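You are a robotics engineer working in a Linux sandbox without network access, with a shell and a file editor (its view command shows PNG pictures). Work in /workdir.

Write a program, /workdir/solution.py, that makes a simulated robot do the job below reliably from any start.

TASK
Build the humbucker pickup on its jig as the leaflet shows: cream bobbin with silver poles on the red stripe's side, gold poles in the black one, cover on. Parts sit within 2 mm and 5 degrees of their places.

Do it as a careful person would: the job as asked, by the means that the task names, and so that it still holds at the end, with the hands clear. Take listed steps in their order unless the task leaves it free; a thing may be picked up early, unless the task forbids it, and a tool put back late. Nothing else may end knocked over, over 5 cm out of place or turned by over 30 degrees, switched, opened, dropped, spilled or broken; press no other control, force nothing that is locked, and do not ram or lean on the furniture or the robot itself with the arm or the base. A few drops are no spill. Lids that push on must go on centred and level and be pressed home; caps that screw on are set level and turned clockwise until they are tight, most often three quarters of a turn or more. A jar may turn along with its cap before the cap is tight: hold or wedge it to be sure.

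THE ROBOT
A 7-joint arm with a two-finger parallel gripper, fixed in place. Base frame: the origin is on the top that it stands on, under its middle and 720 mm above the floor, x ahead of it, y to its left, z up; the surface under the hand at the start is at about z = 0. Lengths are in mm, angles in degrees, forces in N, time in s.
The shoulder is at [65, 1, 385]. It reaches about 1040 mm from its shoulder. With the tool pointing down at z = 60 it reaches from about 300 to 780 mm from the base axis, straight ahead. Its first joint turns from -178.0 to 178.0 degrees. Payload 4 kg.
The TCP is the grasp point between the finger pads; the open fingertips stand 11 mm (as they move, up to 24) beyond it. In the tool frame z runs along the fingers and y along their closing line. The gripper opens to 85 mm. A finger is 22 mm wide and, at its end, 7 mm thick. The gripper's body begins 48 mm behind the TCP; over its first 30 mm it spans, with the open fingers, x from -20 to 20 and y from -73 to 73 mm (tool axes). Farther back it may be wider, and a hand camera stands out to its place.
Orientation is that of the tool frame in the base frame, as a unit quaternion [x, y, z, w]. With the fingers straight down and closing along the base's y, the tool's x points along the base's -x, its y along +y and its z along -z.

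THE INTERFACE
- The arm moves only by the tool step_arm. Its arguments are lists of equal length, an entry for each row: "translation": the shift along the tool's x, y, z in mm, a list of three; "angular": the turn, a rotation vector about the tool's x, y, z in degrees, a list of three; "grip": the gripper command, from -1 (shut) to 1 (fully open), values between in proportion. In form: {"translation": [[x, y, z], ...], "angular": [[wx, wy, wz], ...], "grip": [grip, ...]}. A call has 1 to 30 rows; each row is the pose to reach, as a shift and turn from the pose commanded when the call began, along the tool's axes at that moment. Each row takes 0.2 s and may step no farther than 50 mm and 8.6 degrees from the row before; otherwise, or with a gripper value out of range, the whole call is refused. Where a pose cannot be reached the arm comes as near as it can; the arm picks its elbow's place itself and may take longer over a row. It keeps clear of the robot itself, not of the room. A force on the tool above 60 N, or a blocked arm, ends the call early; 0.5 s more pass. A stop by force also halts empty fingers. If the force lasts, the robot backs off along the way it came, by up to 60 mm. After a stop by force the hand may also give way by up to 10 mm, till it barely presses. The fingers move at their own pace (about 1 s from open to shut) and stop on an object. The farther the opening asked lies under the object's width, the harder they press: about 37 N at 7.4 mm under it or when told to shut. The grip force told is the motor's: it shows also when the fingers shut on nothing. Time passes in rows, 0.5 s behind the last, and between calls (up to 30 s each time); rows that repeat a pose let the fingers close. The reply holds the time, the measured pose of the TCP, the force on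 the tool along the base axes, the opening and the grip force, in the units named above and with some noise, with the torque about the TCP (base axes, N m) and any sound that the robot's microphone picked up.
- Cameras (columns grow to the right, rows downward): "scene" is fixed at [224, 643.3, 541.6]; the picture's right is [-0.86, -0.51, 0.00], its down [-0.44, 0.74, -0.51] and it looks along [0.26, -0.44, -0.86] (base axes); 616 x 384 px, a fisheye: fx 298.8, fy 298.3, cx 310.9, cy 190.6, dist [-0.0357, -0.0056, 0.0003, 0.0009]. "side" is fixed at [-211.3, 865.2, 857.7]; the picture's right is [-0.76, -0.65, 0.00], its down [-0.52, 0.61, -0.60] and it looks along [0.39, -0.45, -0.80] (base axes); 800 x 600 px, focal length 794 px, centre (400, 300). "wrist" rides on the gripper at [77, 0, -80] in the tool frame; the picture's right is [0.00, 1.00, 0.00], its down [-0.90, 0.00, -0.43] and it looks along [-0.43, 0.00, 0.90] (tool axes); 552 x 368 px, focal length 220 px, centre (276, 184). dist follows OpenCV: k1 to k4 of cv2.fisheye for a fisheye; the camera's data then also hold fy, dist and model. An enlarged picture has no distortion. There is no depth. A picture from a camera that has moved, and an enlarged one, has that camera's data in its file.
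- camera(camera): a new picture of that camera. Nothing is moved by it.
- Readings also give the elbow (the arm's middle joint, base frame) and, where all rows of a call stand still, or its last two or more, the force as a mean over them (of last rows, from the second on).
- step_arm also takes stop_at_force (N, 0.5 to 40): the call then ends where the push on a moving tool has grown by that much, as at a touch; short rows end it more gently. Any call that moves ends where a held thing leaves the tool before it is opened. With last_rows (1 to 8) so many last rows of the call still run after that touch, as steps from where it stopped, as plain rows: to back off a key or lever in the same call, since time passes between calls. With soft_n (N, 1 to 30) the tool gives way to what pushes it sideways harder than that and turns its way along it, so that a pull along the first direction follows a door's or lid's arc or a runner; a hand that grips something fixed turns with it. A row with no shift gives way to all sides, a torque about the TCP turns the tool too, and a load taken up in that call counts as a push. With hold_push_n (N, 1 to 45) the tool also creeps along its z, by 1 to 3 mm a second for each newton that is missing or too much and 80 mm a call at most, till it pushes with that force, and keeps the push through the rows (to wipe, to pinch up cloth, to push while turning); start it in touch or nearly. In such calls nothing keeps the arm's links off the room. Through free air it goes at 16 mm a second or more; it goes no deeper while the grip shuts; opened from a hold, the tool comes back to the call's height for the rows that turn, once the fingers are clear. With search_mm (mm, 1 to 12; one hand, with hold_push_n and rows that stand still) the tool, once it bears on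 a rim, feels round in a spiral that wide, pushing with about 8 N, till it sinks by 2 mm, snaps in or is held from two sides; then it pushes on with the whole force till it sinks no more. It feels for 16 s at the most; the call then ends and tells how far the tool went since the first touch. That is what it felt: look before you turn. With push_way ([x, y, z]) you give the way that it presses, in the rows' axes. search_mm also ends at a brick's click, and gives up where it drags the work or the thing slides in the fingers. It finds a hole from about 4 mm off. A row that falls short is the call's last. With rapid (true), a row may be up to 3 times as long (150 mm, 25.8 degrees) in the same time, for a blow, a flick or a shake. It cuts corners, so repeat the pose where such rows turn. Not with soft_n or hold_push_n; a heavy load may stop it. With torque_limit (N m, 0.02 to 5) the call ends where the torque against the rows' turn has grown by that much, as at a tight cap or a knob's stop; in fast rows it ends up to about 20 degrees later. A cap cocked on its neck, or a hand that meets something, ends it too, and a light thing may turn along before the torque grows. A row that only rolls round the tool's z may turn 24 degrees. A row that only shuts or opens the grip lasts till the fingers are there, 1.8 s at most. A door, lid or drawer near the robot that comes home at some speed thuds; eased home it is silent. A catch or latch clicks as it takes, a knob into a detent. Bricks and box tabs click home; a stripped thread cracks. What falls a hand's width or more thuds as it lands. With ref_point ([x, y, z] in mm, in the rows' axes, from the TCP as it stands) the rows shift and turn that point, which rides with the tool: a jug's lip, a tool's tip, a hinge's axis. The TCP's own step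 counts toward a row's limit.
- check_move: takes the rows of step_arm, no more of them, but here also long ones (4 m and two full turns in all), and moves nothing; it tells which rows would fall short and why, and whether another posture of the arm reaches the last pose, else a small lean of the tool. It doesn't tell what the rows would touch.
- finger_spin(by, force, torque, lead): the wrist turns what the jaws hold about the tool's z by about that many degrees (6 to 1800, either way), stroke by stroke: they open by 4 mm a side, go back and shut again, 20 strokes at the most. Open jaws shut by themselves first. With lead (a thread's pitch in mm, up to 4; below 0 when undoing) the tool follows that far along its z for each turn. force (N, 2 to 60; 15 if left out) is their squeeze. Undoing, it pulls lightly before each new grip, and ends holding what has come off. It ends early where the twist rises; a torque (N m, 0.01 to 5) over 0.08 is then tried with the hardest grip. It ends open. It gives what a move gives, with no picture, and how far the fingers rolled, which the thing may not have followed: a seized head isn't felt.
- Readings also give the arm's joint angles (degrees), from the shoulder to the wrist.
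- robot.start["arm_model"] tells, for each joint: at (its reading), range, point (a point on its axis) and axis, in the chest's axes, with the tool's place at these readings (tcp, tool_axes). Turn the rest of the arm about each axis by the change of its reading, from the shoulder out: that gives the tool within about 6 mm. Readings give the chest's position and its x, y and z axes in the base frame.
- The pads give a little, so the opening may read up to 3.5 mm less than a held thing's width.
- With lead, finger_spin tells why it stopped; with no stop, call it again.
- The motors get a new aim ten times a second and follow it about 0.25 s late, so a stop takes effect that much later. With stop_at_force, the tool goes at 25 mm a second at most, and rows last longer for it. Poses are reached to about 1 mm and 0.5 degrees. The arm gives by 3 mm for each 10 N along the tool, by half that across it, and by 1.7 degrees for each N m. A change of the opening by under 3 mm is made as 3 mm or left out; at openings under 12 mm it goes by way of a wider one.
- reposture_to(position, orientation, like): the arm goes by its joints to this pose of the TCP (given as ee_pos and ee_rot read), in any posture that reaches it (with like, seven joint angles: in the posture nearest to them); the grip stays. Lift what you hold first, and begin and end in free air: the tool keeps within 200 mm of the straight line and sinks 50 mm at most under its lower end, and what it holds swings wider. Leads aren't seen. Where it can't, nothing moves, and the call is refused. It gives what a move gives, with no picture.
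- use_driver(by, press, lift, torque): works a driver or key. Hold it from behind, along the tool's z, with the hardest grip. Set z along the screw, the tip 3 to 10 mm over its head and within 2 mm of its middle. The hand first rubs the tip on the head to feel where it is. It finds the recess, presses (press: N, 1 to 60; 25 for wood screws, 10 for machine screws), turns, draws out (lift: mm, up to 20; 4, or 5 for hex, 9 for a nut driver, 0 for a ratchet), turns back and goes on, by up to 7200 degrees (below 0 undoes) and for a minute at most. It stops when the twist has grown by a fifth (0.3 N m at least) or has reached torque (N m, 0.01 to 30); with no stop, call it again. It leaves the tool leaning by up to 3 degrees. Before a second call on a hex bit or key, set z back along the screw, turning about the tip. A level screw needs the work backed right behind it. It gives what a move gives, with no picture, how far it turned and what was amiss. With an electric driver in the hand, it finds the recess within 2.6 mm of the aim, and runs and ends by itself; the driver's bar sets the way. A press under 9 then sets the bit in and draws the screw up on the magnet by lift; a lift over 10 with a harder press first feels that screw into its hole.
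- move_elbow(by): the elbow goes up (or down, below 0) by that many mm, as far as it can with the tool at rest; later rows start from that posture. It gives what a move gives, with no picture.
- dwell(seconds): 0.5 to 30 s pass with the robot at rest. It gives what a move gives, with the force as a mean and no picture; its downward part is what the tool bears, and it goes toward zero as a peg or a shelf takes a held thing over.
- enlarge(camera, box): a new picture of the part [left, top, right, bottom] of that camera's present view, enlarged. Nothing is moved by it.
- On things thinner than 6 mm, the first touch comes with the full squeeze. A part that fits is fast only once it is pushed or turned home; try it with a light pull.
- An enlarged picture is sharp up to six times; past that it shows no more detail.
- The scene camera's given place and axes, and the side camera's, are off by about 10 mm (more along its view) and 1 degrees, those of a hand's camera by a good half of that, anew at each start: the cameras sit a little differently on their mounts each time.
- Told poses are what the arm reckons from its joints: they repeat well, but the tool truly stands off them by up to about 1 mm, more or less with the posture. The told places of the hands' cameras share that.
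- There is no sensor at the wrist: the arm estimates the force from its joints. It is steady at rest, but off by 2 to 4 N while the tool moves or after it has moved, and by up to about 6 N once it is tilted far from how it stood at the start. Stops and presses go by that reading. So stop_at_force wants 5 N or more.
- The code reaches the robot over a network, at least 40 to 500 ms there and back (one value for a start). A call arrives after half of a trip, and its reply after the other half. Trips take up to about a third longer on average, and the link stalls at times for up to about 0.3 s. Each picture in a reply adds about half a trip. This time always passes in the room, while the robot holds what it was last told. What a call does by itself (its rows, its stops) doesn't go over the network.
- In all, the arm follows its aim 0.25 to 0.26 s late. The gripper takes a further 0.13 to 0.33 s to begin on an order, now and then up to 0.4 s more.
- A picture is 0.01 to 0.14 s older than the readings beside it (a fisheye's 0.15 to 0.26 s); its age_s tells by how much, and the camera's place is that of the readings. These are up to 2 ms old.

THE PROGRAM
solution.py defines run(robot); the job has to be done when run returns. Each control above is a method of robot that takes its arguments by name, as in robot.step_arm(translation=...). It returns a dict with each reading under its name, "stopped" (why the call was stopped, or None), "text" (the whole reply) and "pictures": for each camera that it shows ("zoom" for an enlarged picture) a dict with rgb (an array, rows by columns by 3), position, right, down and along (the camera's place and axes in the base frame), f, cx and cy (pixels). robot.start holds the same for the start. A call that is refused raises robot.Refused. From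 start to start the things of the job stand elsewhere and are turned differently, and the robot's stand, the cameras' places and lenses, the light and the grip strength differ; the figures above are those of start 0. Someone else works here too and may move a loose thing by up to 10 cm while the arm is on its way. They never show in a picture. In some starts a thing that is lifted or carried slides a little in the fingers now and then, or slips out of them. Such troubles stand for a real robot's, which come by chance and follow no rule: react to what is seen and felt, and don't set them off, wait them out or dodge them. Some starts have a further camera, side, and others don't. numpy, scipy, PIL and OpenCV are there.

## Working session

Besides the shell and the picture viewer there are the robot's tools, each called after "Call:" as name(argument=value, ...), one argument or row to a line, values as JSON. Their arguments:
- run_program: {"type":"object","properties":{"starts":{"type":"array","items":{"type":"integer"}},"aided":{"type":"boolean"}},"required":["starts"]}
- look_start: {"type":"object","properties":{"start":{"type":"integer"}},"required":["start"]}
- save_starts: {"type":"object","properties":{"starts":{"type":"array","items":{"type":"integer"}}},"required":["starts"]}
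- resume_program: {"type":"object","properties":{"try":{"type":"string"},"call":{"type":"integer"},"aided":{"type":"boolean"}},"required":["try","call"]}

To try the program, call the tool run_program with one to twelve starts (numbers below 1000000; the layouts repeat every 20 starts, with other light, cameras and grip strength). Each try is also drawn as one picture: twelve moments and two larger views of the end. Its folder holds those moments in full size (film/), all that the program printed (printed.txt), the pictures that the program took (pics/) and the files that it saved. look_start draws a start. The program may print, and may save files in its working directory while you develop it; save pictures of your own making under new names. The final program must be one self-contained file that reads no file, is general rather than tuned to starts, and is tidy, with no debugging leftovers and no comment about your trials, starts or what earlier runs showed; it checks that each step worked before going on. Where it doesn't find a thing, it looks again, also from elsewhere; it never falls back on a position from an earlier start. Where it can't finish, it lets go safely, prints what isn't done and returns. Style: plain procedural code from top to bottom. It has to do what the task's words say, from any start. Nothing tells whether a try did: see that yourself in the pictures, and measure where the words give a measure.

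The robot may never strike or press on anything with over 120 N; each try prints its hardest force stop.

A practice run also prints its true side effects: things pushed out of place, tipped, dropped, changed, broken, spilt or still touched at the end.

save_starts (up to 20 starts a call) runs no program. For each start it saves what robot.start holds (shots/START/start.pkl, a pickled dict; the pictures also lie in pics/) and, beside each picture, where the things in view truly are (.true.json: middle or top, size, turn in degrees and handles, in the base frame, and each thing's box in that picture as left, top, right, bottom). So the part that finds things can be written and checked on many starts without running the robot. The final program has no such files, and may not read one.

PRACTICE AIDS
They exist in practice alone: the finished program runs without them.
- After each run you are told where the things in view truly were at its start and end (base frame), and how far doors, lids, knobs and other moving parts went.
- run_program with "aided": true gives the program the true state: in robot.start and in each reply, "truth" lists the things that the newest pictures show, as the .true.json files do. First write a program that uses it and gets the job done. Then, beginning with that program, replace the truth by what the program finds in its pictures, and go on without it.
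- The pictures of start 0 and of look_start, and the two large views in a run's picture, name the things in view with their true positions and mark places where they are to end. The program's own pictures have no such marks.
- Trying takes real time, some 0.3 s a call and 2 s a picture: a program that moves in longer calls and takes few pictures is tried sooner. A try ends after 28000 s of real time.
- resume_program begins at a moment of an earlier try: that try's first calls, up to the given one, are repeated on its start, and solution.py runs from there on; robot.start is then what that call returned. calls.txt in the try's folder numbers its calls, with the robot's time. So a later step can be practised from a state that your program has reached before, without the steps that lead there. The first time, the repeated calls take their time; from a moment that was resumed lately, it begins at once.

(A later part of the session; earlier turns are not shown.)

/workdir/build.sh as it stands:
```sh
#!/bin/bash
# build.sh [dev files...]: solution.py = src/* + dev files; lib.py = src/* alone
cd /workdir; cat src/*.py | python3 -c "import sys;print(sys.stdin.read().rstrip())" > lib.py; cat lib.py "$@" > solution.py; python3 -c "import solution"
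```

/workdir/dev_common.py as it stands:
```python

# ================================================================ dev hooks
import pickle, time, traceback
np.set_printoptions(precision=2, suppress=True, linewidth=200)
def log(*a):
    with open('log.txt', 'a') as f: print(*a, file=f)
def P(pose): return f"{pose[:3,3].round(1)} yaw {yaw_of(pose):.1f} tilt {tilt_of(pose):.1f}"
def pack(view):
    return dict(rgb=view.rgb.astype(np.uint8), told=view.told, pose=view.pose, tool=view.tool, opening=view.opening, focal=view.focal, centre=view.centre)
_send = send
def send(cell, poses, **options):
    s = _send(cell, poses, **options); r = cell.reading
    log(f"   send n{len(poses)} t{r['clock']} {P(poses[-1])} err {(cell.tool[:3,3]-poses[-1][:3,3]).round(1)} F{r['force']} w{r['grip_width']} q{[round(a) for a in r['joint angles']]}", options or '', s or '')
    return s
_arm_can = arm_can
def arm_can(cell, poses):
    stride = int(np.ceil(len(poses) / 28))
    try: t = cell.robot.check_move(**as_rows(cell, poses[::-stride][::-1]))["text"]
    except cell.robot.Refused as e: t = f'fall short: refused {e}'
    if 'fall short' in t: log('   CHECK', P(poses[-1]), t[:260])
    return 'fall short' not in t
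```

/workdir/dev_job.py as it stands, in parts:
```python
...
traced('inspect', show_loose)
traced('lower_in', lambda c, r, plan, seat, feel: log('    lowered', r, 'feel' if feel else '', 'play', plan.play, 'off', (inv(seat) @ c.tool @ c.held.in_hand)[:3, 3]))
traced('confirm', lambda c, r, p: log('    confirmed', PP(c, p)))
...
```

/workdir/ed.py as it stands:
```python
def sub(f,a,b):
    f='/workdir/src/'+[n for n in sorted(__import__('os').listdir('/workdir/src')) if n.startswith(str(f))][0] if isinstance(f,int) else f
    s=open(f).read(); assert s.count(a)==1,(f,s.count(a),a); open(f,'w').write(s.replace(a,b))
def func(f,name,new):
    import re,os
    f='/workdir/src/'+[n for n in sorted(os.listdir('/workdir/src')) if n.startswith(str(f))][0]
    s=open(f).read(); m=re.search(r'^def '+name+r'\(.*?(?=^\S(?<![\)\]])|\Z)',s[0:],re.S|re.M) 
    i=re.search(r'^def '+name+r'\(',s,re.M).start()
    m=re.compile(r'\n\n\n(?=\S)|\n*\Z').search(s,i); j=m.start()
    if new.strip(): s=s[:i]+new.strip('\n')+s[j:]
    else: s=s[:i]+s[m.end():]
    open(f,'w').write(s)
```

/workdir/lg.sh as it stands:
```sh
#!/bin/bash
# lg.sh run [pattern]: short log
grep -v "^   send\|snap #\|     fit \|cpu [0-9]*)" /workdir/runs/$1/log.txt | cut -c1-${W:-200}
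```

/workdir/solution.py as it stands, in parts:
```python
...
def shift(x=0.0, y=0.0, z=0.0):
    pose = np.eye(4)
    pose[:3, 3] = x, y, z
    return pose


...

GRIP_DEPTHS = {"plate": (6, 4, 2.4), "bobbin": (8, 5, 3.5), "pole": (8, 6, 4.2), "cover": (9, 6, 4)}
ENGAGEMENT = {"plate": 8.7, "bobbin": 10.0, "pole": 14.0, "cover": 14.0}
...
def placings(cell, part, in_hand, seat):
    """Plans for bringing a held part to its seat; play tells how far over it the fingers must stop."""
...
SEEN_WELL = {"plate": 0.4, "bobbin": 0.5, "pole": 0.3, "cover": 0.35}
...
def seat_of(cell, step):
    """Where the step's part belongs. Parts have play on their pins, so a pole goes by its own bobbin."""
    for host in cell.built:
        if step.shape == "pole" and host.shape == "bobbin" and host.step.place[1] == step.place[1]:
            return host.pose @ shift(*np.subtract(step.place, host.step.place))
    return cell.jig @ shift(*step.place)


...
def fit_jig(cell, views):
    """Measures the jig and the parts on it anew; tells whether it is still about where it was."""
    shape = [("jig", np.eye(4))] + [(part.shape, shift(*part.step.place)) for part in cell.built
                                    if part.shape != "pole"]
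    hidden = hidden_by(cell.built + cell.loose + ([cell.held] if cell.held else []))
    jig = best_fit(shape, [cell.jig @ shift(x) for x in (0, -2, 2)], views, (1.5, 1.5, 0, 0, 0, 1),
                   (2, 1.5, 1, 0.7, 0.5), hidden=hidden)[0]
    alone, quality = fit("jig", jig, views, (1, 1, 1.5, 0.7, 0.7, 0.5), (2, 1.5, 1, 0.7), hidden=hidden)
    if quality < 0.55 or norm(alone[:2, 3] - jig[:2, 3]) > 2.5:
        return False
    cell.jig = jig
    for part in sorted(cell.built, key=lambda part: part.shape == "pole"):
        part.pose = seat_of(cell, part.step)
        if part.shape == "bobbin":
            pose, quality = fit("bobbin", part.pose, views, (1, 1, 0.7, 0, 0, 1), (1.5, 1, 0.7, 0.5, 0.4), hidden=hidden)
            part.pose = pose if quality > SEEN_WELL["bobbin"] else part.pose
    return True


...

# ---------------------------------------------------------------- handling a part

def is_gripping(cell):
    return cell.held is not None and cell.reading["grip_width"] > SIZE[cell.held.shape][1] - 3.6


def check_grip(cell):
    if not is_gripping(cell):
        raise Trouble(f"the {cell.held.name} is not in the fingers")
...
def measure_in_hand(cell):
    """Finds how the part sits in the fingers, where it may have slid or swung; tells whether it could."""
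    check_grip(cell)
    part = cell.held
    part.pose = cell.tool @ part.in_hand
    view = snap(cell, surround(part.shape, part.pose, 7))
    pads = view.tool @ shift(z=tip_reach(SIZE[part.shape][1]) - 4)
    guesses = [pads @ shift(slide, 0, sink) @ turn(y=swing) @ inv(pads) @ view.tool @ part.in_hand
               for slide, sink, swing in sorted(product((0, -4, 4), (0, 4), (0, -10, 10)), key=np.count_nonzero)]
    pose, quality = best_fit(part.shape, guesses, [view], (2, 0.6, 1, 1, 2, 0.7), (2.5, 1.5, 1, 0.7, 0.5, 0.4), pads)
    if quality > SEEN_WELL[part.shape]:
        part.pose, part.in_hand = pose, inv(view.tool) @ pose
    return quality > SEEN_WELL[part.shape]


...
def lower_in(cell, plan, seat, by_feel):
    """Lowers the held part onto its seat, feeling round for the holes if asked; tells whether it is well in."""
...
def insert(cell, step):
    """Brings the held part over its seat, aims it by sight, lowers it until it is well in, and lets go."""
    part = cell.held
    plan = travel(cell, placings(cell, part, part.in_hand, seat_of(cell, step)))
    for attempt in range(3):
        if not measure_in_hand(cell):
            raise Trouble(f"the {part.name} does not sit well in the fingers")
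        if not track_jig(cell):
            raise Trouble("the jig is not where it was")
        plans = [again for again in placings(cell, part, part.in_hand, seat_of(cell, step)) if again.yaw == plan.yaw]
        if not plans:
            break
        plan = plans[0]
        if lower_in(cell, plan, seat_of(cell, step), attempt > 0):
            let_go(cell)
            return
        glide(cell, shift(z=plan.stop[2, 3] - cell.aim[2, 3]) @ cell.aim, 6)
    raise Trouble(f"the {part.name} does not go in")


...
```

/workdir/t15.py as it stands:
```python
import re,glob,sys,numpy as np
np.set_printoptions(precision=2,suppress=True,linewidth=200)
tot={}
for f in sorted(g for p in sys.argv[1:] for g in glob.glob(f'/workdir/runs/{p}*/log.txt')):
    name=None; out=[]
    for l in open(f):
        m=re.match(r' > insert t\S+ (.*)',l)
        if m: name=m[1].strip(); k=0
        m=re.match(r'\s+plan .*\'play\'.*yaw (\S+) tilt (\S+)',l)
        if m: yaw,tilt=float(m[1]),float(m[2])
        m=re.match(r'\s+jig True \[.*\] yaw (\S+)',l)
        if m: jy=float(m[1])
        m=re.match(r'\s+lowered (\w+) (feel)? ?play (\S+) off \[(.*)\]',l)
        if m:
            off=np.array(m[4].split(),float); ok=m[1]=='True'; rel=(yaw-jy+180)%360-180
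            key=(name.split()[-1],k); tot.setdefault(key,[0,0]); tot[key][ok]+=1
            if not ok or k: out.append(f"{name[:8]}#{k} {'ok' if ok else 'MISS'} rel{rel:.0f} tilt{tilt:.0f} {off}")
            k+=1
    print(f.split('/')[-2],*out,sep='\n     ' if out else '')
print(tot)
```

View /workdir/pics/a.png

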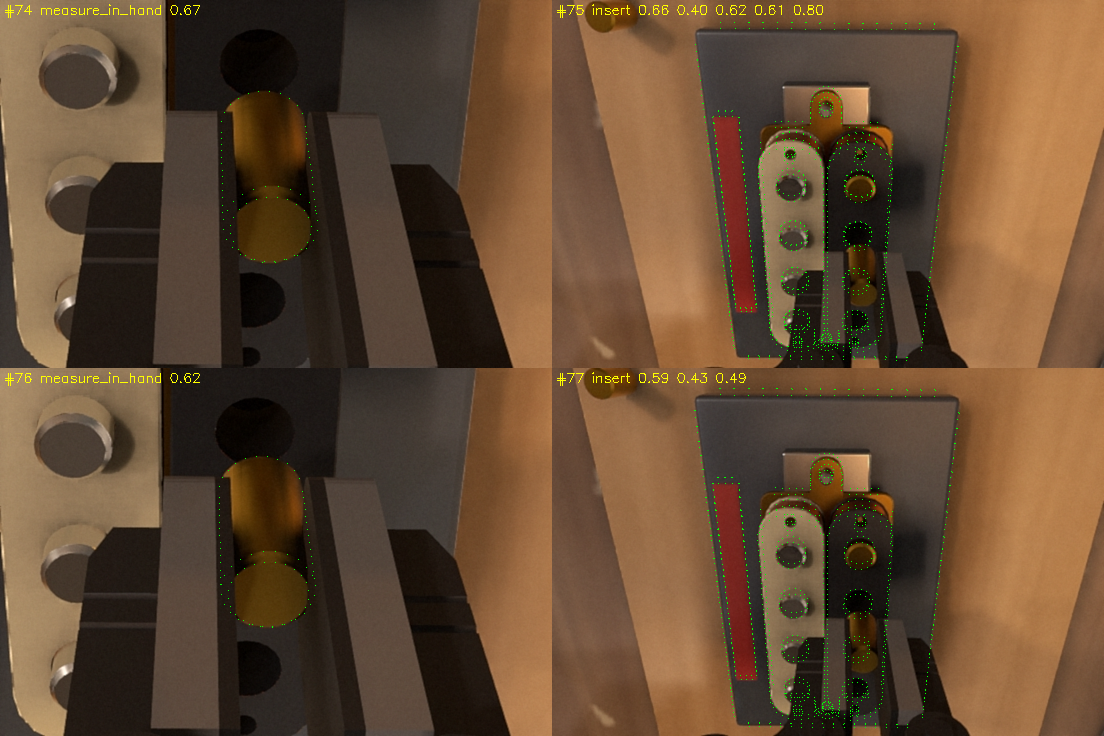

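```bash
cd /workdir && python3 - <<'E'
from ed import *
sub(9,"if quality < 0.55 or norm(alone","if quality < 0.45 or norm(alone")
sub(8,'"bobbin": (8, 5, 3.5)','"bobbin": (8, 4.4, 3.2)')
sub(9,'''    if quality > SEEN_WELL[part.shape]:
        part.pose, part.in_hand = pose, inv(view.tool) @ pose
    return quality > SEEN_WELL[part.shape]
''','''    if quality <= SEEN_WELL[part.shape]:
        return False
    part.in_hand = shift(SHINE_OFFSET * (part.shape == "pole")) @ inv(view.tool) @ pose
    part.pose = view.tool @ part.in_hand
    return True
''')
sub(9,'''# ---------------------------------------------------------------- handling a part
''','''# ---------------------------------------------------------------- handling a part

# A shiny pole in the fingers is this much nearer to the camera's side than its outline looks.
SHINE_OFFSET = 0.35
# Where to aim, attempt by attempt, from where the seat is seen: along and across the fingers' width.
AIM_OFFSETS = ((0, 0), (0, 0), (-0.7, 0), (0.7, 0), (0, -0.5), (0, 0.5), (0, 0))

''')
sub(9,'''    for attempt in range(3):
        if not measure_in_hand''','''    for attempt, offset in enumerate(AIM_OFFSETS, start=1):
        if not measure_in_hand''')
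sub(9,'''        plans = [again for again in placings(cell, part, part.in_hand, seat_of(cell, step)) if again.yaw == plan.yaw]
''','''        seat = shift(*cell.tool[:2, :2] @ offset) @ seat_of(cell, step)
        plans = [again for again in placings(cell, part, part.in_hand, seat) if again.yaw == plan.yaw]
''')
sub(9,"lower_in(cell, plan, seat_of(cell, step), attempt > 0)","lower_in(cell, plan, seat, by_feel=attempt == len(AIM_OFFSETS))")
sub('dev_job.py',"lambda c, r, plan, seat, feel: log('    lowered', r, 'feel' if feel else '',","lambda c, r, plan, seat: log('    lowered', r, '',")
E
./build.sh dev_common.py dev_job.py; grep -n "def is_gripping" -B9 solution.py
```

```text
1479-
1480-# ---------------------------------------------------------------- handling a part
1481-
1482-# A shiny pole in the fingers is this much nearer to the camera's side than its outline looks.
1483-SHINE_OFFSET = 0.35
1484-# Where to aim, attempt by attempt, from where the seat is seen: along and across the fingers' width.
1485-AIM_OFFSETS = ((0, 0), (0, 0), (-0.7, 0), (0.7, 0), (0, -0.5), (0, 0.5), (0, 0))
1486-
1487-
1488:def is_gripping(cell):
```

Call:
run_program(
  starts=[200,201,202,203,204,205,206,207,208,209,210,211],
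)

```text
start 200: the program ran to its end; ended at 579 s after 366 calls; force stops 0; side effects: none; picture: runs/018_start200/film.png
truly, at the start (base frame, mm): brass baseplate middle [130.0, 305.0, 25.0], turned -90.0 degrees; wound cream bobbin middle [195.0, 305.0, 16.0], turned -90.0 degrees; wound black bobbin middle [270.0, 266.0, 16.0], turned 102.0 degrees; silver pole piece middle [117.0, 699.0, 23.0], turned -90.0 degrees; silver pole piece middle [193.0, 579.0, 19.0], turned 45.0 degrees; silver pole piece middle [100.0, 534.0, 19.0], turned 59.0 degrees; silver pole piece middle [85.0, 611.0, 10.0], turned 101.0 degrees; gold pole piece middle [194.0, 609.0, 19.0], turned 103.0 degrees; gold pole piece middle [220.0, 618.0, 19.0], turned 8.0 degrees; gold pole piece middle [73.0, 370.0, 10.0], turned -168.0 degrees; gold pole piece middle [78.0, 322.0, 10.0], turned 28.0 degrees; black pickup cover middle [241.0, 692.0, 17.0], turned -132.0 degrees; pickup jig middle [180.0, 470.0, 24.0], turned -90.0 degrees; pickup parts board middle [190.0, 470.0, 9.0], turned -90.0 degrees
truly, at the end (base frame, mm): brass baseplate middle [180.0, 471.0, 36.0], turned -90.0 degrees; wound cream bobbin middle [169.0, 471.0, 39.0], turned -90.0 degrees; wound black bobbin middle [190.0, 471.0, 39.0], turned 90.0 degrees; silver pole piece middle [169.0, 462.0, 42.0], turned -105.0 degrees; silver pole piece middle [168.0, 481.0, 42.0], turned -16.0 degrees; silver pole piece middle [169.0, 499.0, 42.0], turned 146.0 degrees; silver pole piece middle [168.0, 443.0, 42.0], turned -160.0 degrees; gold pole piece middle [190.0, 442.0, 42.0], turned 22.0 degrees; gold pole piece middle [191.0, 461.0, 42.0], turned 19.0 degrees; gold pole piece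 middle [191.0, 499.0, 42.0], turned -70.0 degrees; gold pole piece middle [190.0, 480.0, 42.0], turned 16.0 degrees; black pickup cover middle [179.0, 470.0, 41.0], turned -90.0 degrees; pickup jig middle [180.0, 470.0, 24.0], turned -90.0 degrees; pickup parts board middle [190.0, 470.0, 9.0], turned -90.0 degrees; pickup leaflet middle [450.0, 399.0, 133.0], turned -80.0 degrees
The pickup is built.

start 201: the program ran to its end; ended at 627 s after 350 calls; force stops 0; side effects: none; picture: runs/018_start201/film.png
truly, at the start (base frame, mm): brass baseplate middle [541.0, 371.0, 25.0], turned 45.0 degrees; wound cream bobbin middle [562.0, 467.0, 16.0], turned 133.0 degrees; wound black bobbin middle [443.0, 433.0, 16.0], turned 166.0 degrees; silver pole piece middle [337.0, 8.0, 10.0], turned -150.0 degrees; silver pole piece middle [314.0, 78.0, 10.0], turned 106.0 degrees; silver pole piece middle [434.0, 233.0, 19.0], turned -113.0 degrees; silver pole piece middle [541.0, 255.0, 10.0], turned -24.0 degrees; gold pole piece middle [160.0, 189.0, 19.0], turned 27.0 degrees; gold pole piece middle [300.0, 230.0, 19.0], turned -81.0 degrees; gold pole piece middle [322.0, 134.0, 23.0], turned 45.0 degrees; gold pole piece middle [421.0, 198.0, 19.0], turned 179.0 degrees; black pickup cover middle [233.0, 279.0, 17.0], turned 65.0 degrees; pickup leaflet middle [171.0, 457.0, 133.0], turned 50.0 degrees; pickup jig middle [389.0, 290.0, 24.0], turned 45.0 degrees; pickup parts board middle [382.0, 297.0, 9.0], turned 45.0 degrees
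truly, at the end (base frame, mm): brass baseplate middle [389.0, 290.0, 36.0], turned 45.0 degrees; wound cream bobbin middle [397.0, 282.0, 39.0], turned 45.0 degrees; wound black bobbin middle [382.0, 297.0, 39.0], turned -135.0 degrees; silver pole piece middle [418.0, 302.0, 42.0], turned -104.0 degrees; silver pole piece middle [404.0, 289.0, 42.0], turned -160.0 degrees; silver pole piece middle [377.0, 262.0, 42.0], turned -177.0 degrees; silver pole piece middle [391.0, 275.0, 42.0], turned 5.0 degrees; gold pole piece middle [375.0, 291.0, 42.0], turned 6.0 degrees; gold pole piece middle [361.0, 277.0, 42.0], turned -147.0 degrees; gold pole piece middle [388.0, 304.0, 42.0], turned 63.0 degrees; gold pole piece middle [402.0, 317.0, 42.0], turned -169.0 degrees; black pickup cover middle [389.0, 290.0, 41.0], turned 45.0 degrees; pickup jig middle [389.0, 290.0, 24.0], turned 45.0 degrees; pickup parts board middle [382.0, 297.0, 9.0], turned 45.0 degrees; pickup leaflet middle [171.0, 457.0, 133.0], turned 50.0 degrees; blue flannel middle [581.0, 693.0, 17.0], its own corners [[550.0, 621.0, 1.0], [652.0, 661.0, 2.0], [633.0, 778.0, 7.0], [472.0, 689.0, 3.0]], 30% lying open
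The pickup is built.

start 202: the program ran to its end; ended at 697 s after 411 calls; force stops 0; side effects: none; picture: runs/018_start202/film.png
truly, at the start (base frame, mm): brass baseplate middle [18.0, -272.0, 25.0], turned 135.0 degrees; wound cream bobbin middle [-28.0, -318.0, 16.0], turned 135.0 degrees; wound black bobbin middle [-126.0, -337.0, 16.0], turned 176.0 degrees; silver pole piece middle [353.0, -496.0, 10.0], turned -163.0 degrees; silver pole piece middle [162.0, -545.0, 19.0], turned 158.0 degrees; silver pole piece middle [250.0, -428.0, 10.0], turned 48.0 degrees; silver pole piece middle [136.0, -314.0, 10.0], turned 114.0 degrees; gold pole piece middle [187.0, -535.0, 19.0], turned -150.0 degrees; gold pole piece middle [308.0, -494.0, 10.0], turned -146.0 degrees; gold pole piece middle [255.0, -491.0, 23.0], turned 135.0 degrees; gold pole piece middle [209.0, -441.0, 19.0], turned -95.0 degrees; black pickup cover middle [218.0, -619.0, 17.0], turned -31.0 degrees; pickup leaflet middle [-54.0, -637.0, 133.0], turned 137.0 degrees; pickup jig middle [99.0, -424.0, 24.0], turned 135.0 degrees; pickup parts board middle [92.0, -431.0, 9.0], turned 135.0 degrees
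truly, at the end (base frame, mm): brass baseplate middle [99.0, -424.0, 36.0], turned 135.0 degrees; wound cream bobbin middle [107.0, -417.0, 39.0], turned 135.0 degrees; wound black bobbin middle [91.0, -432.0, 39.0], turned -45.0 degrees; silver pole piece middle [87.0, -396.0, 42.0], turned -32.0 degrees; silver pole piece middle [127.0, -437.0, 42.0], turned -124.0 degrees; silver pole piece middle [114.0, -423.0, 42.0], turned 27.0 degrees; silver pole piece middle [100.0, -410.0, 42.0], turned -145.0 degrees; gold pole piece middle [84.0, -425.0, 42.0], turned -153.0 degrees; gold pole piece middle [111.0, -452.0, 42.0], turned -58.0 degrees; gold pole piece middle [98.0, -439.0, 42.0], turned 120.0 degrees; gold pole piece middle [71.0, -412.0, 42.0], turned -87.0 degrees; black pickup cover middle [99.0, -424.0, 41.0], turned -45.0 degrees; pickup jig middle [99.0, -424.0, 24.0], turned 135.0 degrees; pickup parts board middle [92.0, -431.0, 9.0], turned 135.0 degrees; pickup leaflet middle [-54.0, -637.0, 133.0], turned 137.0 degrees; blue flannel middle [-305.0, -233.0, 17.0], its own corners [[-232.0, -264.0, 1.0], [-272.0, -161.0, 2.0], [-389.0, -181.0, 7.0], [-300.0, -342.0, 3.0]], 30% lying open
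Trying again: a move was stopped: stopped in row 4: the held thing left the tool; the commanded pose is now the measured one.
Trying again: a move was stopped: stopped in row 10: the held thing left the tool; the commanded pose is now the measured one.
The pickup is built.

start 203: the program ran to its end; ended at 505 s after 347 calls; force stops 0; side effects: none; picture: runs/018_start203/film.png
truly, at the start (base frame, mm): brass baseplate middle [80.0, 255.0, 25.0], turned -90.0 degrees; wound cream bobbin middle [165.0, 226.0, 16.0], turned 31.0 degrees; wound black bobbin middle [225.0, 487.0, 16.0], turned 93.0 degrees; silver pole piece middle [67.0, 649.0, 23.0], turned -90.0 degrees; silver pole piece middle [138.0, 645.0, 19.0], turned 169.0 degrees; silver pole piece middle [117.0, 515.0, 19.0], turned 119.0 degrees; silver pole piece middle [60.0, 408.0, 19.0], turned -40.0 degrees; gold pole piece middle [156.0, 529.0, 19.0], turned 75.0 degrees; gold pole piece middle [67.0, 613.0, 23.0], turned -90.0 degrees; gold pole piece middle [58.0, 499.0, 19.0], turned -61.0 degrees; gold pole piece middle [-16.0, 328.0, 10.0], turned -81.0 degrees; black pickup cover middle [195.0, 595.0, 17.0], turned -90.0 degrees; pickup leaflet middle [376.0, 362.0, 133.0], turned -93.0 degrees; pickup jig middle [130.0, 420.0, 24.0], turned -90.0 degrees; pickup parts board middle [140.0, 420.0, 9.0], turned -90.0 degrees
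truly, at the end (base frame, mm): brass baseplate middle [130.0, 420.0, 36.0], turned -90.0 degrees; wound cream bobbin middle [119.0, 419.0, 39.0], turned 90.0 degrees; wound black bobbin middle [141.0, 420.0, 39.0], turned 90.0 degrees; silver pole piece middle [118.0, 410.0, 42.0], turned -90.0 degrees; silver pole piece middle [119.0, 448.0, 42.0], turned -109.0 degrees; silver pole piece middle [118.0, 391.0, 42.0], turned 115.0 degrees; silver pole piece middle [118.0, 429.0, 42.0], turned -48.0 degrees; gold pole piece middle [141.0, 410.0, 42.0], turned 75.0 degrees; gold pole piece middle [141.0, 448.0, 42.0], turned 0.0 degrees; gold pole piece middle [141.0, 429.0, 42.0], turned -75.0 degrees; gold pole piece middle [141.0, 391.0, 42.0], turned -103.0 degrees; black pickup cover middle [130.0, 420.0, 41.0], turned -90.0 degrees; pickup jig middle [130.0, 420.0, 24.0], turned -90.0 degrees; pickup parts board middle [140.0, 420.0, 9.0], turned -90.0 degrees; pickup leaflet middle [376.0, 362.0, 133.0], turned -93.0 degrees; blue flannel middle [280.0, -1.0, 17.0], its own corners [[250.0, 72.0, 1.0], [206.0, -28.0, 2.0], [303.0, -97.0, 7.0], [354.0, 79.0, 3.0]], 30% lying open
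The pickup is built.

start 204: the program ran to its end; ended at 532 s after 332 calls; force stops 0; side effects: none; picture: runs/018_start204/film.png
truly, at the start (base frame, mm): brass baseplate middle [272.0, 159.0, 25.0], turned -135.0 degrees; wound cream bobbin middle [359.0, 122.0, 16.0], turned -77.0 degrees; wound black bobbin middle [339.0, 16.0, 16.0], turned -19.0 degrees; silver pole piece middle [501.0, 469.0, 10.0], turned 49.0 degrees; silver pole piece middle [546.0, 392.0, 23.0], turned -135.0 degrees; silver pole piece middle [394.0, 346.0, 10.0], turned 66.0 degrees; silver pole piece middle [445.0, 396.0, 10.0], turned -126.0 degrees; gold pole piece middle [653.0, 354.0, 19.0], turned 8.0 degrees; gold pole piece middle [666.0, 375.0, 10.0], turned 31.0 degrees; gold pole piece middle [301.0, 236.0, 19.0], turned -142.0 degrees; gold pole piece middle [350.0, 308.0, 10.0], turned -114.0 degrees; black pickup cover middle [561.0, 301.0, 17.0], turned -3.0 degrees; pickup leaflet middle [632.0, 90.0, 133.0], turned -132.0 degrees; pickup jig middle [424.0, 240.0, 24.0], turned -135.0 degrees; pickup parts board middle [431.0, 233.0, 9.0], turned -135.0 degrees
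truly, at the end (base frame, mm): brass baseplate middle [424.0, 241.0, 36.0], turned -135.0 degrees; wound cream bobbin middle [416.0, 248.0, 39.0], turned 45.0 degrees; wound black bobbin middle [432.0, 233.0, 39.0], turned 45.0 degrees; silver pole piece middle [422.0, 255.0, 42.0], turned -35.0 degrees; silver pole piece middle [436.0, 269.0, 42.0], turned -61.0 degrees; silver pole piece middle [409.0, 242.0, 42.0], turned 65.0 degrees; silver pole piece middle [454.0, 345.0, 14.0], turned 95.0 degrees; gold pole piece middle [653.0, 354.0, 19.0], turned 8.0 degrees; gold pole piece middle [666.0, 375.0, 10.0], turned 31.0 degrees; gold pole piece middle [301.0, 236.0, 19.0], turned -142.0 degrees; gold pole piece middle [350.0, 308.0, 10.0], turned -114.0 degrees; black pickup cover middle [561.0, 301.0, 17.0], turned -3.0 degrees; pickup jig middle [424.0, 241.0, 24.0], turned -135.0 degrees; pickup parts board middle [431.0, 233.0, 9.0], turned -135.0 degrees; pickup leaflet middle [632.0, 90.0, 133.0], turned -132.0 degrees
Trying again: a move was stopped: stopped in row 14: the held thing left the tool; the commanded pose is now the measured one.
Trying again: no free way was found.
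Trying again: no free way was found.
Trying again: no free way was found.
Trying again: no free way was found.
Trying again: no free way was found.
Trying again: no free way was found.
Trying again: no free way was found.
Trying again: no free way was found.
Trying again: no free way was found.
Trying again: no free way was found.
Trying again: no free way was found.
Trying again: no free way was found.
Stopped: the silver pole could not be fitted. Not fitted: silver pole, gold pole, gold pole, gold pole, gold pole, cover.

start 205: the program ran to its end; ended at 843 s after 474 calls; force stops 0; side effects: none; picture: runs/018_start205/film.png
truly, at the start (base frame, mm): brass baseplate middle [130.0, 305.0, 25.0], turned -90.0 degrees; wound cream bobbin middle [206.0, 245.0, 16.0], turned -98.0 degrees; wound black bobbin middle [303.0, 353.0, 11.0], turned -86.0 degrees; silver pole piece middle [22.0, 703.0, 10.0], turned -174.0 degrees; silver pole piece middle [241.0, 722.0, 19.0], turned -139.0 degrees; silver pole piece middle [186.0, 603.0, 19.0], turned -26.0 degrees; silver pole piece middle [114.0, 427.0, 19.0], turned -41.0 degrees; gold pole piece middle [199.0, 687.0, 19.0], turned 35.0 degrees; gold pole piece middle [64.0, 667.0, 5.0], turned 87.0 degrees; gold pole piece middle [65.0, 595.0, 5.0], turned 91.0 degrees; gold pole piece middle [94.0, 491.0, 19.0], turned 43.0 degrees; black pickup cover middle [271.0, 610.0, 17.0], turned -84.0 degrees; pickup jig middle [180.0, 470.0, 24.0], turned -90.0 degrees; pickup parts board middle [190.0, 470.0, 9.0], turned -90.0 degrees
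truly, at the end (base frame, mm): brass baseplate middle [180.0, 470.0, 36.0], turned -90.0 degrees; wound cream bobbin middle [168.0, 470.0, 39.0], turned -90.0 degrees; wound black bobbin middle [190.0, 470.0, 39.0], turned -90.0 degrees; silver pole piece middle [168.0, 441.0, 42.0], turned -161.0 degrees; silver pole piece middle [168.0, 461.0, 42.0], turned -133.0 degrees; silver pole piece middle [169.0, 499.0, 42.0], turned 71.0 degrees; silver pole piece middle [169.0, 480.0, 42.0], turned -47.0 degrees; gold pole piece middle [191.0, 480.0, 42.0], turned 47.0 degrees; gold pole piece middle [190.0, 460.0, 42.0], turned 134.0 degrees; gold pole piece middle [190.0, 441.0, 42.0], turned -103.0 degrees; gold pole piece middle [191.0, 499.0, 42.0], turned 136.0 degrees; black pickup cover middle [180.0, 469.0, 41.0], turned -90.0 degrees; pickup jig middle [180.0, 470.0, 24.0], turned -90.0 degrees; pickup parts board middle [190.0, 470.0, 9.0], turned -90.0 degrees; pickup leaflet middle [450.0, 491.0, 133.0], turned -92.0 degrees
Trying again: a move was stopped: stopped in row 9: the held thing left the tool; the commanded pose is now the measured one.
The pickup is built.

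start 206: the program ran to its end; ended at 662 s after 383 calls; force stops 0; side effects: none; picture: runs/018_start206/film.png
truly, at the start (base frame, mm): brass baseplate middle [305.0, -130.0, 25.0], turned -180.0 degrees; wound cream bobbin middle [305.0, -195.0, 16.0], turned -180.0 degrees; wound black bobbin middle [308.0, -275.0, 16.0], turned -33.0 degrees; silver pole piece middle [699.0, -117.0, 23.0], turned -180.0 degrees; silver pole piece middle [704.0, -241.0, 19.0], turned 41.0 degrees; silver pole piece middle [524.0, -96.0, 19.0], turned 83.0 degrees; silver pole piece middle [576.0, -185.0, 19.0], turned -67.0 degrees; gold pole piece middle [725.0, -269.0, 19.0], turned -90.0 degrees; gold pole piece middle [640.0, -95.0, 19.0], turned 49.0 degrees; gold pole piece middle [405.0, -99.0, 19.0], turned -76.0 degrees; gold pole piece middle [556.0, -109.0, 19.0], turned -14.0 degrees; black pickup cover middle [616.0, -295.0, 16.0], turned -171.0 degrees; pickup jig middle [470.0, -180.0, 24.0], turned 180.0 degrees; pickup parts board middle [470.0, -190.0, 9.0], turned 180.0 degrees; pickup leaflet middle [470.0, -440.0, 133.0], turned 180.0 degrees
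truly, at the end (base frame, mm): brass baseplate middle [470.0, -180.0, 36.0], turned -180.0 degrees; wound cream bobbin middle [471.0, -169.0, 39.0], turned -179.0 degrees; wound black bobbin middle [471.0, -192.0, 39.0], turned 0.0 degrees; silver pole piece middle [442.0, -170.0, 42.0], turned 165.0 degrees; silver pole piece middle [500.0, -169.0, 42.0], turned 139.0 degrees; silver pole piece middle [480.0, -169.0, 42.0], turned 78.0 degrees; silver pole piece middle [462.0, -169.0, 42.0], turned -137.0 degrees; gold pole piece middle [442.0, -191.0, 42.0], turned -100.0 degrees; gold pole piece middle [480.0, -192.0, 42.0], turned 40.0 degrees; gold pole piece middle [500.0, -191.0, 42.0], turned 16.0 degrees; gold pole piece middle [461.0, -192.0, 42.0], turned -27.0 degrees; black pickup cover middle [470.0, -180.0, 41.0], turned -179.0 degrees; pickup jig middle [470.0, -180.0, 24.0], turned 180.0 degrees; pickup parts board middle [470.0, -190.0, 9.0], turned 180.0 degrees; pickup leaflet middle [470.0, -440.0, 133.0], turned 180.0 degrees; blue flannel middle [49.0, -330.0, 17.0], its own corners [[122.0, -300.0, 1.0], [22.0, -256.0, 2.0], [-47.0, -353.0, 7.0], [129.0, -404.0, 3.0]], 30% lying open
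The pickup is built.

start 207: the program ran to its end; ended at 629 s after 401 calls; force stops 0; side effects: none; picture: runs/018_start207/film.png
truly, at the start (base frame, mm): brass baseplate middle [180.0, 305.0, 25.0], turned -90.0 degrees; wound cream bobbin middle [303.0, 212.0, 16.0], turned 165.0 degrees; wound black bobbin middle [336.0, 517.0, 16.0], turned 84.0 degrees; silver pole piece middle [118.0, 692.0, 5.0], turned 89.0 degrees; silver pole piece middle [238.0, 685.0, 19.0], turned -122.0 degrees; silver pole piece middle [107.0, 396.0, 10.0], turned -4.0 degrees; silver pole piece middle [158.0, 565.0, 19.0], turned -117.0 degrees; gold pole piece middle [251.0, 604.0, 19.0], turned -165.0 degrees; gold pole piece middle [246.0, 577.0, 19.0], turned -67.0 degrees; gold pole piece middle [129.0, 597.0, 10.0], turned -118.0 degrees; gold pole piece middle [92.0, 331.0, 10.0], turned 33.0 degrees; black pickup cover middle [295.0, 645.0, 17.0], turned -90.0 degrees
truly, at the end (base frame, mm): brass baseplate middle [230.0, 470.0, 36.0], turned -90.0 degrees; wound cream bobbin middle [218.0, 470.0, 39.0], turned -90.0 degrees; wound black bobbin middle [240.0, 470.0, 39.0], turned 90.0 degrees; silver pole piece middle [218.0, 441.0, 42.0], turned -135.0 degrees; silver pole piece middle [218.0, 498.0, 42.0], turned -34.0 degrees; silver pole piece middle [218.0, 479.0, 42.0], turned -12.0 degrees; silver pole piece middle [218.0, 460.0, 42.0], turned -107.0 degrees; gold pole piece middle [241.0, 460.0, 42.0], turned -165.0 degrees; gold pole piece middle [241.0, 441.0, 42.0], turned -80.0 degrees; gold pole piece middle [240.0, 479.0, 42.0], turned -115.0 degrees; gold pole piece middle [240.0, 498.0, 42.0], turned 129.0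 degrees; black pickup cover middle [230.0, 470.0, 41.0], turned -90.0 degrees; pickup jig middle [230.0, 470.0, 24.0], turned -90.0 degrees; pickup parts board middle [240.0, 470.0, 9.0], turned -90.0 degrees; pickup leaflet middle [507.0, 487.0, 133.0], turned -86.0 degrees
The pickup is built.

start 208: the program ran to its end; ended at 694 s after 423 calls; force stops 0; side effects: none; picture: runs/018_start208/film.png
truly, at the start (base frame, mm): brass baseplate middle [308.0, 53.0, 25.0], turned -135.0 degrees; wound cream bobbin middle [354.0, 7.0, 16.0], turned -135.0 degrees; wound black bobbin middle [424.0, -67.0, 14.0], turned -104.0 degrees; silver pole piece middle [540.0, 383.0, 10.0], turned 155.0 degrees; silver pole piece middle [681.0, 265.0, 19.0], turned 81.0 degrees; silver pole piece middle [477.0, 302.0, 10.0], turned 29.0 degrees; silver pole piece middle [276.0, 112.0, 10.0], turned 116.0 degrees; gold pole piece middle [537.0, 189.0, 19.0], turned -58.0 degrees; gold pole piece middle [600.0, 262.0, 19.0], turned -21.0 degrees; gold pole piece middle [412.0, 202.0, 19.0], turned -52.0 degrees; gold pole piece middle [448.0, 268.0, 10.0], turned -160.0 degrees; black pickup cover middle [643.0, 192.0, 17.0], turned 138.0 degrees; pickup jig middle [460.0, 134.0, 24.0], turned -135.0 degrees; pickup parts board middle [467.0, 127.0, 9.0], turned -135.0 degrees
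truly, at the end (base frame, mm): brass baseplate middle [460.0, 134.0, 36.0], turned -135.0 degrees; wound cream bobbin middle [452.0, 141.0, 39.0], turned -135.0 degrees; wound black bobbin middle [467.0, 126.0, 39.0], turned -135.0 degrees; silver pole piece middle [459.0, 148.0, 42.0], turned 146.0 degrees; silver pole piece middle [446.0, 135.0, 42.0], turned 29.0 degrees; silver pole piece middle [432.0, 121.0, 42.0], turned 20.0 degrees; silver pole piece middle [472.0, 162.0, 42.0], turned 152.0 degrees; gold pole piece middle [474.0, 133.0, 42.0], turned -63.0 degrees; gold pole piece middle [461.0, 120.0, 42.0], turned -32.0 degrees; gold pole piece middle [447.0, 106.0, 42.0], turned -58.0 degrees; gold pole piece middle [487.0, 147.0, 42.0], turned -64.0 degrees; black pickup cover middle [459.0, 134.0, 41.0], turned -135.0 degrees; pickup jig middle [460.0, 134.0, 24.0], turned -135.0 degrees; pickup parts board middle [467.0, 127.0, 9.0], turned -135.0 degrees; pickup leaflet middle [655.0, -55.0, 133.0], turned -134.0 degrees; blue flannel middle [268.0, -269.0, 17.0], its own corners [[299.0, -197.0, 1.0], [197.0, -237.0, 2.0], [216.0, -354.0, 7.0], [377.0, -265.0, 3.0]], 30% lying open
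Trying again: a move was stopped: stopped in row 8: the held thing left the tool; the commanded pose is now the measured one.
Trying again: a move was stopped: stopped in row 8: the held thing left the tool; the commanded pose is now the measured one.
The pickup is built.

start 209: the program ran to its end; ended at 696 s after 405 calls; force stops 0; side effects: none; picture: runs/018_start209/film.png
truly, at the start (base frame, mm): brass baseplate middle [180.0, 255.0, 25.0], turned -90.0 degrees; wound cream bobbin middle [249.0, 215.0, 16.0], turned 95.0 degrees; wound black bobbin middle [349.0, 197.0, 13.0], turned 103.0 degrees; silver pole piece middle [120.0, 638.0, 10.0], turned 119.0 degrees; silver pole piece middle [209.0, 613.0, 23.0], turned -90.0 degrees; silver pole piece middle [114.0, 265.0, 10.0], turned -151.0 degrees; silver pole piece middle [91.0, 349.0, 10.0], turned -127.0 degrees; gold pole piece middle [236.0, 611.0, 19.0], turned 140.0 degrees; gold pole piece middle [277.0, 559.0, 19.0], turned 74.0 degrees; gold pole piece middle [121.0, 341.0, 10.0], turned 45.0 degrees; gold pole piece middle [119.0, 304.0, 10.0], turned 173.0 degrees; black pickup cover middle [319.0, 644.0, 17.0], turned 33.0 degrees; pickup jig middle [230.0, 420.0, 24.0], turned -90.0 degrees
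truly, at the end (base frame, mm): brass baseplate middle [230.0, 420.0, 36.0], turned -90.0 degrees; wound cream bobbin middle [219.0, 420.0, 39.0], turned 90.0 degrees; wound black bobbin middle [241.0, 420.0, 39.0], turned 90.0 degrees; silver pole piece middle [219.0, 448.0, 42.0], turned -162.0 degrees; silver pole piece middle [219.0, 391.0, 42.0], turned -105.0 degrees; silver pole piece middle [218.0, 429.0, 42.0], turned -163.0 degrees; silver pole piece middle [219.0, 410.0, 42.0], turned -132.0 degrees; gold pole piece middle [241.0, 391.0, 42.0], turned 136.0 degrees; gold pole piece middle [240.0, 429.0, 42.0], turned 75.0 degrees; gold pole piece middle [240.0, 410.0, 42.0], turned 45.0 degrees; gold pole piece middle [240.0, 448.0, 42.0], turned -108.0 degrees; black pickup cover middle [230.0, 420.0, 41.0], turned 91.0 degrees; pickup jig middle [230.0, 420.0, 24.0], turned -90.0 degrees; pickup parts board middle [240.0, 420.0, 9.0], turned -90.0 degrees; pickup leaflet middle [488.0, 368.0, 133.0], turned -91.0 degrees
Trying again: a move was stopped: stopped in row 9: the held thing left the tool; the commanded pose is now the measured one.
Trying again: the baseplate is not where it was seen.
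The pickup is built.

start 210: the program ran to its end; ended at 1297 s after 648 calls; force stops 0; side effects: none; picture: runs/018_start210/film.png
truly, at the start (base frame, mm): brass baseplate middle [255.0, -130.0, 25.0], turned 180.0 degrees; wound cream bobbin middle [255.0, -195.0, 16.0], turned 180.0 degrees; wound black bobbin middle [255.0, -255.0, 16.0], turned 180.0 degrees; silver pole piece middle [654.0, -30.0, 10.0], turned -16.0 degrees; silver pole piece middle [689.0, -266.0, 10.0], turned 177.0 degrees; silver pole piece middle [477.0, -79.0, 10.0], turned -98.0 degrees; silver pole piece middle [559.0, -93.0, 19.0], turned -113.0 degrees; gold pole piece middle [649.0, -159.0, 23.0], turned 180.0 degrees; gold pole piece middle [602.0, -202.0, 19.0], turned 168.0 degrees; gold pole piece middle [380.0, -80.0, 10.0], turned -151.0 degrees; gold pole piece middle [341.0, -54.0, 10.0], turned 93.0 degrees; black pickup cover middle [618.0, -285.0, 17.0], turned 36.0 degrees; pickup jig middle [420.0, -180.0, 24.0], turned 180.0 degrees; pickup parts board middle [420.0, -190.0, 9.0], turned 180.0 degrees
truly, at the end (base frame, mm): brass baseplate middle [420.0, -180.0, 36.0], turned 180.0 degrees; wound cream bobbin middle [421.0, -169.0, 39.0], turned -180.0 degrees; wound black bobbin middle [421.0, -191.0, 39.0], turned 180.0 degrees; silver pole piece middle [449.0, -169.0, 42.0], turned 58.0 degrees; silver pole piece middle [430.0, -169.0, 42.0], turned 172.0 degrees; silver pole piece middle [411.0, -170.0, 42.0], turned -101.0 degrees; silver pole piece middle [392.0, -170.0, 42.0], turned -140.0 degrees; gold pole piece middle [449.0, -192.0, 42.0], turned -89.0 degrees; gold pole piece middle [412.0, -191.0, 42.0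], turned 162.0 degrees; gold pole piece middle [431.0, -191.0, 42.0], turned -163.0 degrees; gold pole piece middle [290.0, -246.0, 19.0], turned -15.0 degrees; black pickup cover middle [618.0, -285.0, 17.0], turned 36.0 degrees; pickup jig middle [420.0, -180.0, 24.0], turned 180.0 degrees; pickup parts board middle [420.0, -190.0, 9.0], turned 180.0 degrees; pickup leaflet middle [380.0, -457.0, 133.0], turned -177.0 degrees; blue flannel middle [-1.0, -330.0, 17.0], its own corners [[72.0, -300.0, 1.0], [-28.0, -256.0, 2.0], [-97.0, -353.0, 7.0], [79.0, -404.0, 3.0]], 30% lying open
Trying again: the gold pole is not seen at its seat.
Trying again: no free way was found.
Trying again: no free way was found.
Trying again: no free way was found.
Trying again: no free way was found.
Trying again: no free way was found.
Trying again: no free way was found.
Trying again: no free way was found.
Trying again: no free way was found.
Trying again: no free way was found.
Trying again: no free way was found.
Trying again: the gold pole is not in the fingers.
Stopped: the gold pole could not be fitted. Not fitted: gold pole, gold pole, cover.

start 211: the program ran to its end; ended at 595 s after 340 calls; force stops 0; side effects: none; picture: runs/018_start211/film.png
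truly, at the start (base frame, mm): brass baseplate middle [180.0, 255.0, 25.0], turned -90.0 degrees; wound cream bobbin middle [258.0, 279.0, 16.0], turned -80.0 degrees; wound black bobbin middle [305.0, 255.0, 16.0], turned -90.0 degrees; silver pole piece middle [110.0, 659.0, 10.0], turned -44.0 degrees; silver pole piece middle [241.0, 611.0, 19.0], turned -169.0 degrees; silver pole piece middle [155.0, 393.0, 19.0], turned -58.0 degrees; silver pole piece middle [159.0, 483.0, 19.0], turned 91.0 degrees; gold pole piece middle [130.0, 624.0, 10.0], turned 51.0 degrees; gold pole piece middle [320.0, 690.0, 10.0], turned -157.0 degrees; gold pole piece middle [106.0, 276.0, 10.0], turned -122.0 degrees; gold pole piece middle [209.0, 541.0, 23.0], turned -90.0 degrees; black pickup cover middle [290.0, 564.0, 17.0], turned 82.0 degrees; pickup jig middle [230.0, 420.0, 24.0], turned -90.0 degrees; pickup parts board middle [240.0, 420.0, 9.0], turned -90.0 degrees; pickup leaflet middle [488.0, 339.0, 133.0], turned -94.0 degrees
truly, at the end (base frame, mm): brass baseplate middle [230.0, 420.0, 36.0], turned -90.0 degrees; wound cream bobbin middle [219.0, 419.0, 39.0], turned -90.0 degrees; wound black bobbin middle [240.0, 419.0, 39.0], turned -90.0 degrees; silver pole piece middle [219.0, 429.0, 42.0], turned -56.0 degrees; silver pole piece middle [219.0, 390.0, 42.0], turned -165.0 degrees; silver pole piece middle [219.0, 448.0, 42.0], turned 34.0 degrees; silver pole piece middle [219.0, 409.0, 42.0], turned 73.0 degrees; gold pole piece middle [240.0, 448.0, 42.0], turned 141.0 degrees; gold pole piece middle [240.0, 390.0, 42.0], turned -132.0 degrees; gold pole piece middle [240.0, 429.0, 42.0], turned -134.0 degrees; gold pole piece middle [240.0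, 410.0, 42.0], turned -105.0 degrees; black pickup cover middle [230.0, 420.0, 41.0], turned 90.0 degrees; pickup jig middle [230.0, 420.0, 24.0], turned -90.0 degrees; pickup parts board middle [240.0, 420.0, 9.0], turned -90.0 degrees; pickup leaflet middle [488.0, 339.0, 133.0], turned -94.0 degrees; blue flannel middle [380.0, -1.0, 17.0], its own corners [[350.0, 72.0, 1.0], [306.0, -28.0, 2.0], [403.0, -97.0, 7.0], [454.0, 79.0, 3.0]], 30% lying open
The pickup is built.
```

```bash
cd /workdir; python3 t15.py 018; W=170 ./lg.sh 018_start204 | grep -n -B12 -A62 'held thing left' | head -100
```

```text
018_start200
     silver p#0 MISS rel-180 tilt0 [-0.45 -0.   13.15]
     silver p#1 MISS rel-180 tilt0 [-0.47  0.2  13.31]
     silver p#2 ok rel-180 tilt0 [-0.1   0.13  3.97]
     silver p#0 MISS rel180 tilt0 [-0.32 -0.11 13.42]
     silver p#1 ok rel180 tilt0 [0.49 0.02 3.96]
018_start201
     silver p#0 MISS rel-0 tilt0 [ 0.39 -0.3  13.3 ]
     silver p#1 ok rel-0 tilt0 [ 0.11 -0.28  3.77]
018_start202
018_start203
018_start204
018_start205
018_start206
     gold pol#0 MISS rel180 tilt0 [-0.65  0.27 13.43]
     gold pol#1 ok rel-180 tilt0 [ 0.5  -0.39  3.79]
018_start207
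018_start208
     silver p#0 MISS rel-180 tilt8 [-0.64  0.17 13.  ]
     silver p#1 ok rel-180 tilt8 [ 0.22 -0.07  5.03]
018_start209
018_start210
     silver p#0 MISS rel180 tilt0 [-0.92  0.26 13.64]
     silver p#1 ok rel180 tilt0 [ 0.79 -0.14  4.11]
018_start211
{('baseplate', 0): [0, 12], ('bobbin', 0): [0, 24], ('pole', 0): [6, 84], ('pole', 1): [1, 5], ('pole', 2): [0, 1], ('cover', 0): [0, 10]}
94-   > fit_jig t238.4
95-    jig True [423.7 240.3   0. ] yaw -134.9 tilt 0.0 
96-  > seen_at_seat t238.4 cream bobbin
97-    at seat [-0.26 -0.1  -0.5  -1.23  0.11  0.09] cream bobbin q0.96 [415.9 248.4  46.1] yaw -134.9 tilt 1.2
98-  > seen_at_seat t238.4 black bobbin
99-    at seat [ 0.2   0.17 -0.69  0.17  0.25 -0.02] black bobbin q0.90 [431.5 232.1  45.9] yaw -135.0 tilt 0.3
100-> try_step t238.4 silver pole
101- > pick t238.4 silver pole silver pole
102-    plan {'cost': 0.0, 'regrasp': False, 'opening': 24.5} goal [444.7 396.1  35.1] yaw -45.0 tilt 0.0
103-  > confirm t247.9 silver pole
104-    confirmed silver pole q0.67 [444.8 395.8  18.9] yaw -135.0 tilt 0.0
105- > insert t256.5 silver pole
106: ! insert: a move was stopped: stopped in row 14: the held thing left the tool; the commanded pose is now the measured one
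107:! try_step: a move was stopped: stopped in row 14: the held thing left the tool; the commanded pose is now the measured one
108-> clear_up t260.0 silver pole
109- > let_go t260.0
110- > look_for t263.8 silver pole
111-  > look_closely t263.8 pole
112-   > inspect t263.8
113-    loose cover q0.92 [560.8 301.   25. ] yaw -3.4 tilt 0.0
114-    loose cover q0.61 [423.3 240.2  45.3] yaw -135.6 tilt 0.0
115-    loose gold pole q0.83 [652.8 353.6  28.3] yaw -135.0 tilt 0.0
116-    loose gold pole q0.76 [349.5 307.7  19.1] yaw -135.0 tilt 0.0
117-    loose gold pole q0.73 [665.5 374.9  19. ] yaw -135.0 tilt 0.0
118-    loose gold pole q0.68 [300.9 236.   27.9] yaw -135.0 tilt 0.0
119-    loose silver pole q0.65 [444.2 344.   13.8] yaw -175.1 tilt 0.0 LYING
120-    loose silver pole q0.55 [545.4 391.5  31.7] yaw -135.0 tilt 0.0
121-    loose silver pole q0.48 [500.5 468.9  19. ] yaw -135.0 tilt 0.0
122-    loose silver pole q0.43 [393.3 345.6  18.9] yaw -135.0 tilt 0.0
123-> try_step t273.2 silver pole
124- > pick t273.2 silver pole silver pole
125-    plan {'cost': 0.0, 'regrasp': False, 'opening': 19.5} goal [545.4 391.5  47.9] yaw -45.0 tilt 0.0
126-  > confirm t283.1 silver pole
127-    confirmed silver pole q0.55 [545.2 391.9  31.7] yaw -135.0 tilt 0.0
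128- > insert t291.7 silver pole
129-    plan {'cost': 0.0, 'yaw': 180.0, 'play': 4.0} goal [436.3 268.8  71.7] yaw 45.1 tilt 0.0
130-  > measure_in_hand t296.0
131-    in hand True [-0.39  0.18 16.11  0.04  0.26 -0.  ] silver pole q0.55 [435.8 268.1  79.4] yaw 44.7 tilt 0.1
132-  > fit_jig t296.0
133-    jig True [424.3 240.7   0. ] yaw -135.2 tilt 0.0 
134-  > lower_in t296.0
135-    lowered True  play 5.0 off [ 0.21 -0.27  5.15]
136-  > let_go t302.6
137- > fit_jig t306.6
138-    jig True [423.9 240.8   0. ] yaw -135.1 tilt 0.0 
139- > seen_at_seat t306.6 silver pole
140-    at seat [ 0.04 -0.16 -0.06  0.    0.   -0.  ] silver pole q0.71 [436.2 269.2  51.1] yaw -134.9 tilt 0.0
141-> try_step t306.6 silver pole
142- > pick t306.6 silver pole silver pole
143-    plan {'cost': 0.2, 'regrasp': False, 'opening': 19.5} goal [500.5 468.9  35.2] yaw 120.0 tilt 0.0
144-  > confirm t314.0 silver pole
145-    confirmed silver pole q0.48 [501.  468.6  19. ] yaw -135.0 tilt 0.0
146- > insert t322.6 silver pole
147-    plan {'cost': 0.0, 'yaw': 180.0, 'play': 5.0} goal [422.6 255.4  72.1] yaw 45.1 tilt 0.1
148-  > measure_in_hand t330.6
149-    in hand True [-0.06  0.2  15.98  0.19 -0.15  0.  ] silver pole q0.48 [422.  254.7  78.4] yaw 45.3 tilt 0.2
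150-  > fit_jig t330.6
151-    jig True [423.5 240.2   0. ] yaw -134.9 tilt 0.0 
152-  > lower_in t330.6
153-    lowered True  play 5.0 off [0.21 0.35 4.7 ]
154-  > let_go t337.0
155- > fit_jig t341.0
156-    jig True [423.7 240.3   0. ] yaw -135.0 tilt 0.0 
157- > seen_at_seat t341.0 silver pole
158-    at seat [ 0.06 -0.03  0.45  0.    0.    0.  ] silver pole q0.68 [422.5 255.2  51.9] yaw -134.7 tilt 0.0
159-> try_step t341.0 silver pole
160- > pick t341.0 silver pole silver pole
161-    plan {'cost': 0.0, 'regrasp': False, 'opening': 24.5} goal [393.3 345.6  35.1] yaw 60.0 tilt 0.0
162-  > confirm t348.9 silver pole
163-    confirmed silver pole q0.43 [393.4 345.6  18.9] yaw -135.0 tilt 0.0
164- > insert t357.5 silver pole
165-    plan {'cost': 0.0, 'yaw': 180.0, 'play': 4.0} goal [409.1 241.5  71.5] yaw 45.3 tilt 0.2
166-  > measure_in_hand t360.6
167-    in hand True [ 0.57  0.15 16.09 -0.03  0.3   0.  ] silver pole q0.43 [408.8 241.4  79. ] yaw 45.4 tilt 0.3
168-  > fit_jig t360.6
169-    jig True [423.8 240.2   0. ] yaw -134.9 tilt 0.0 
```

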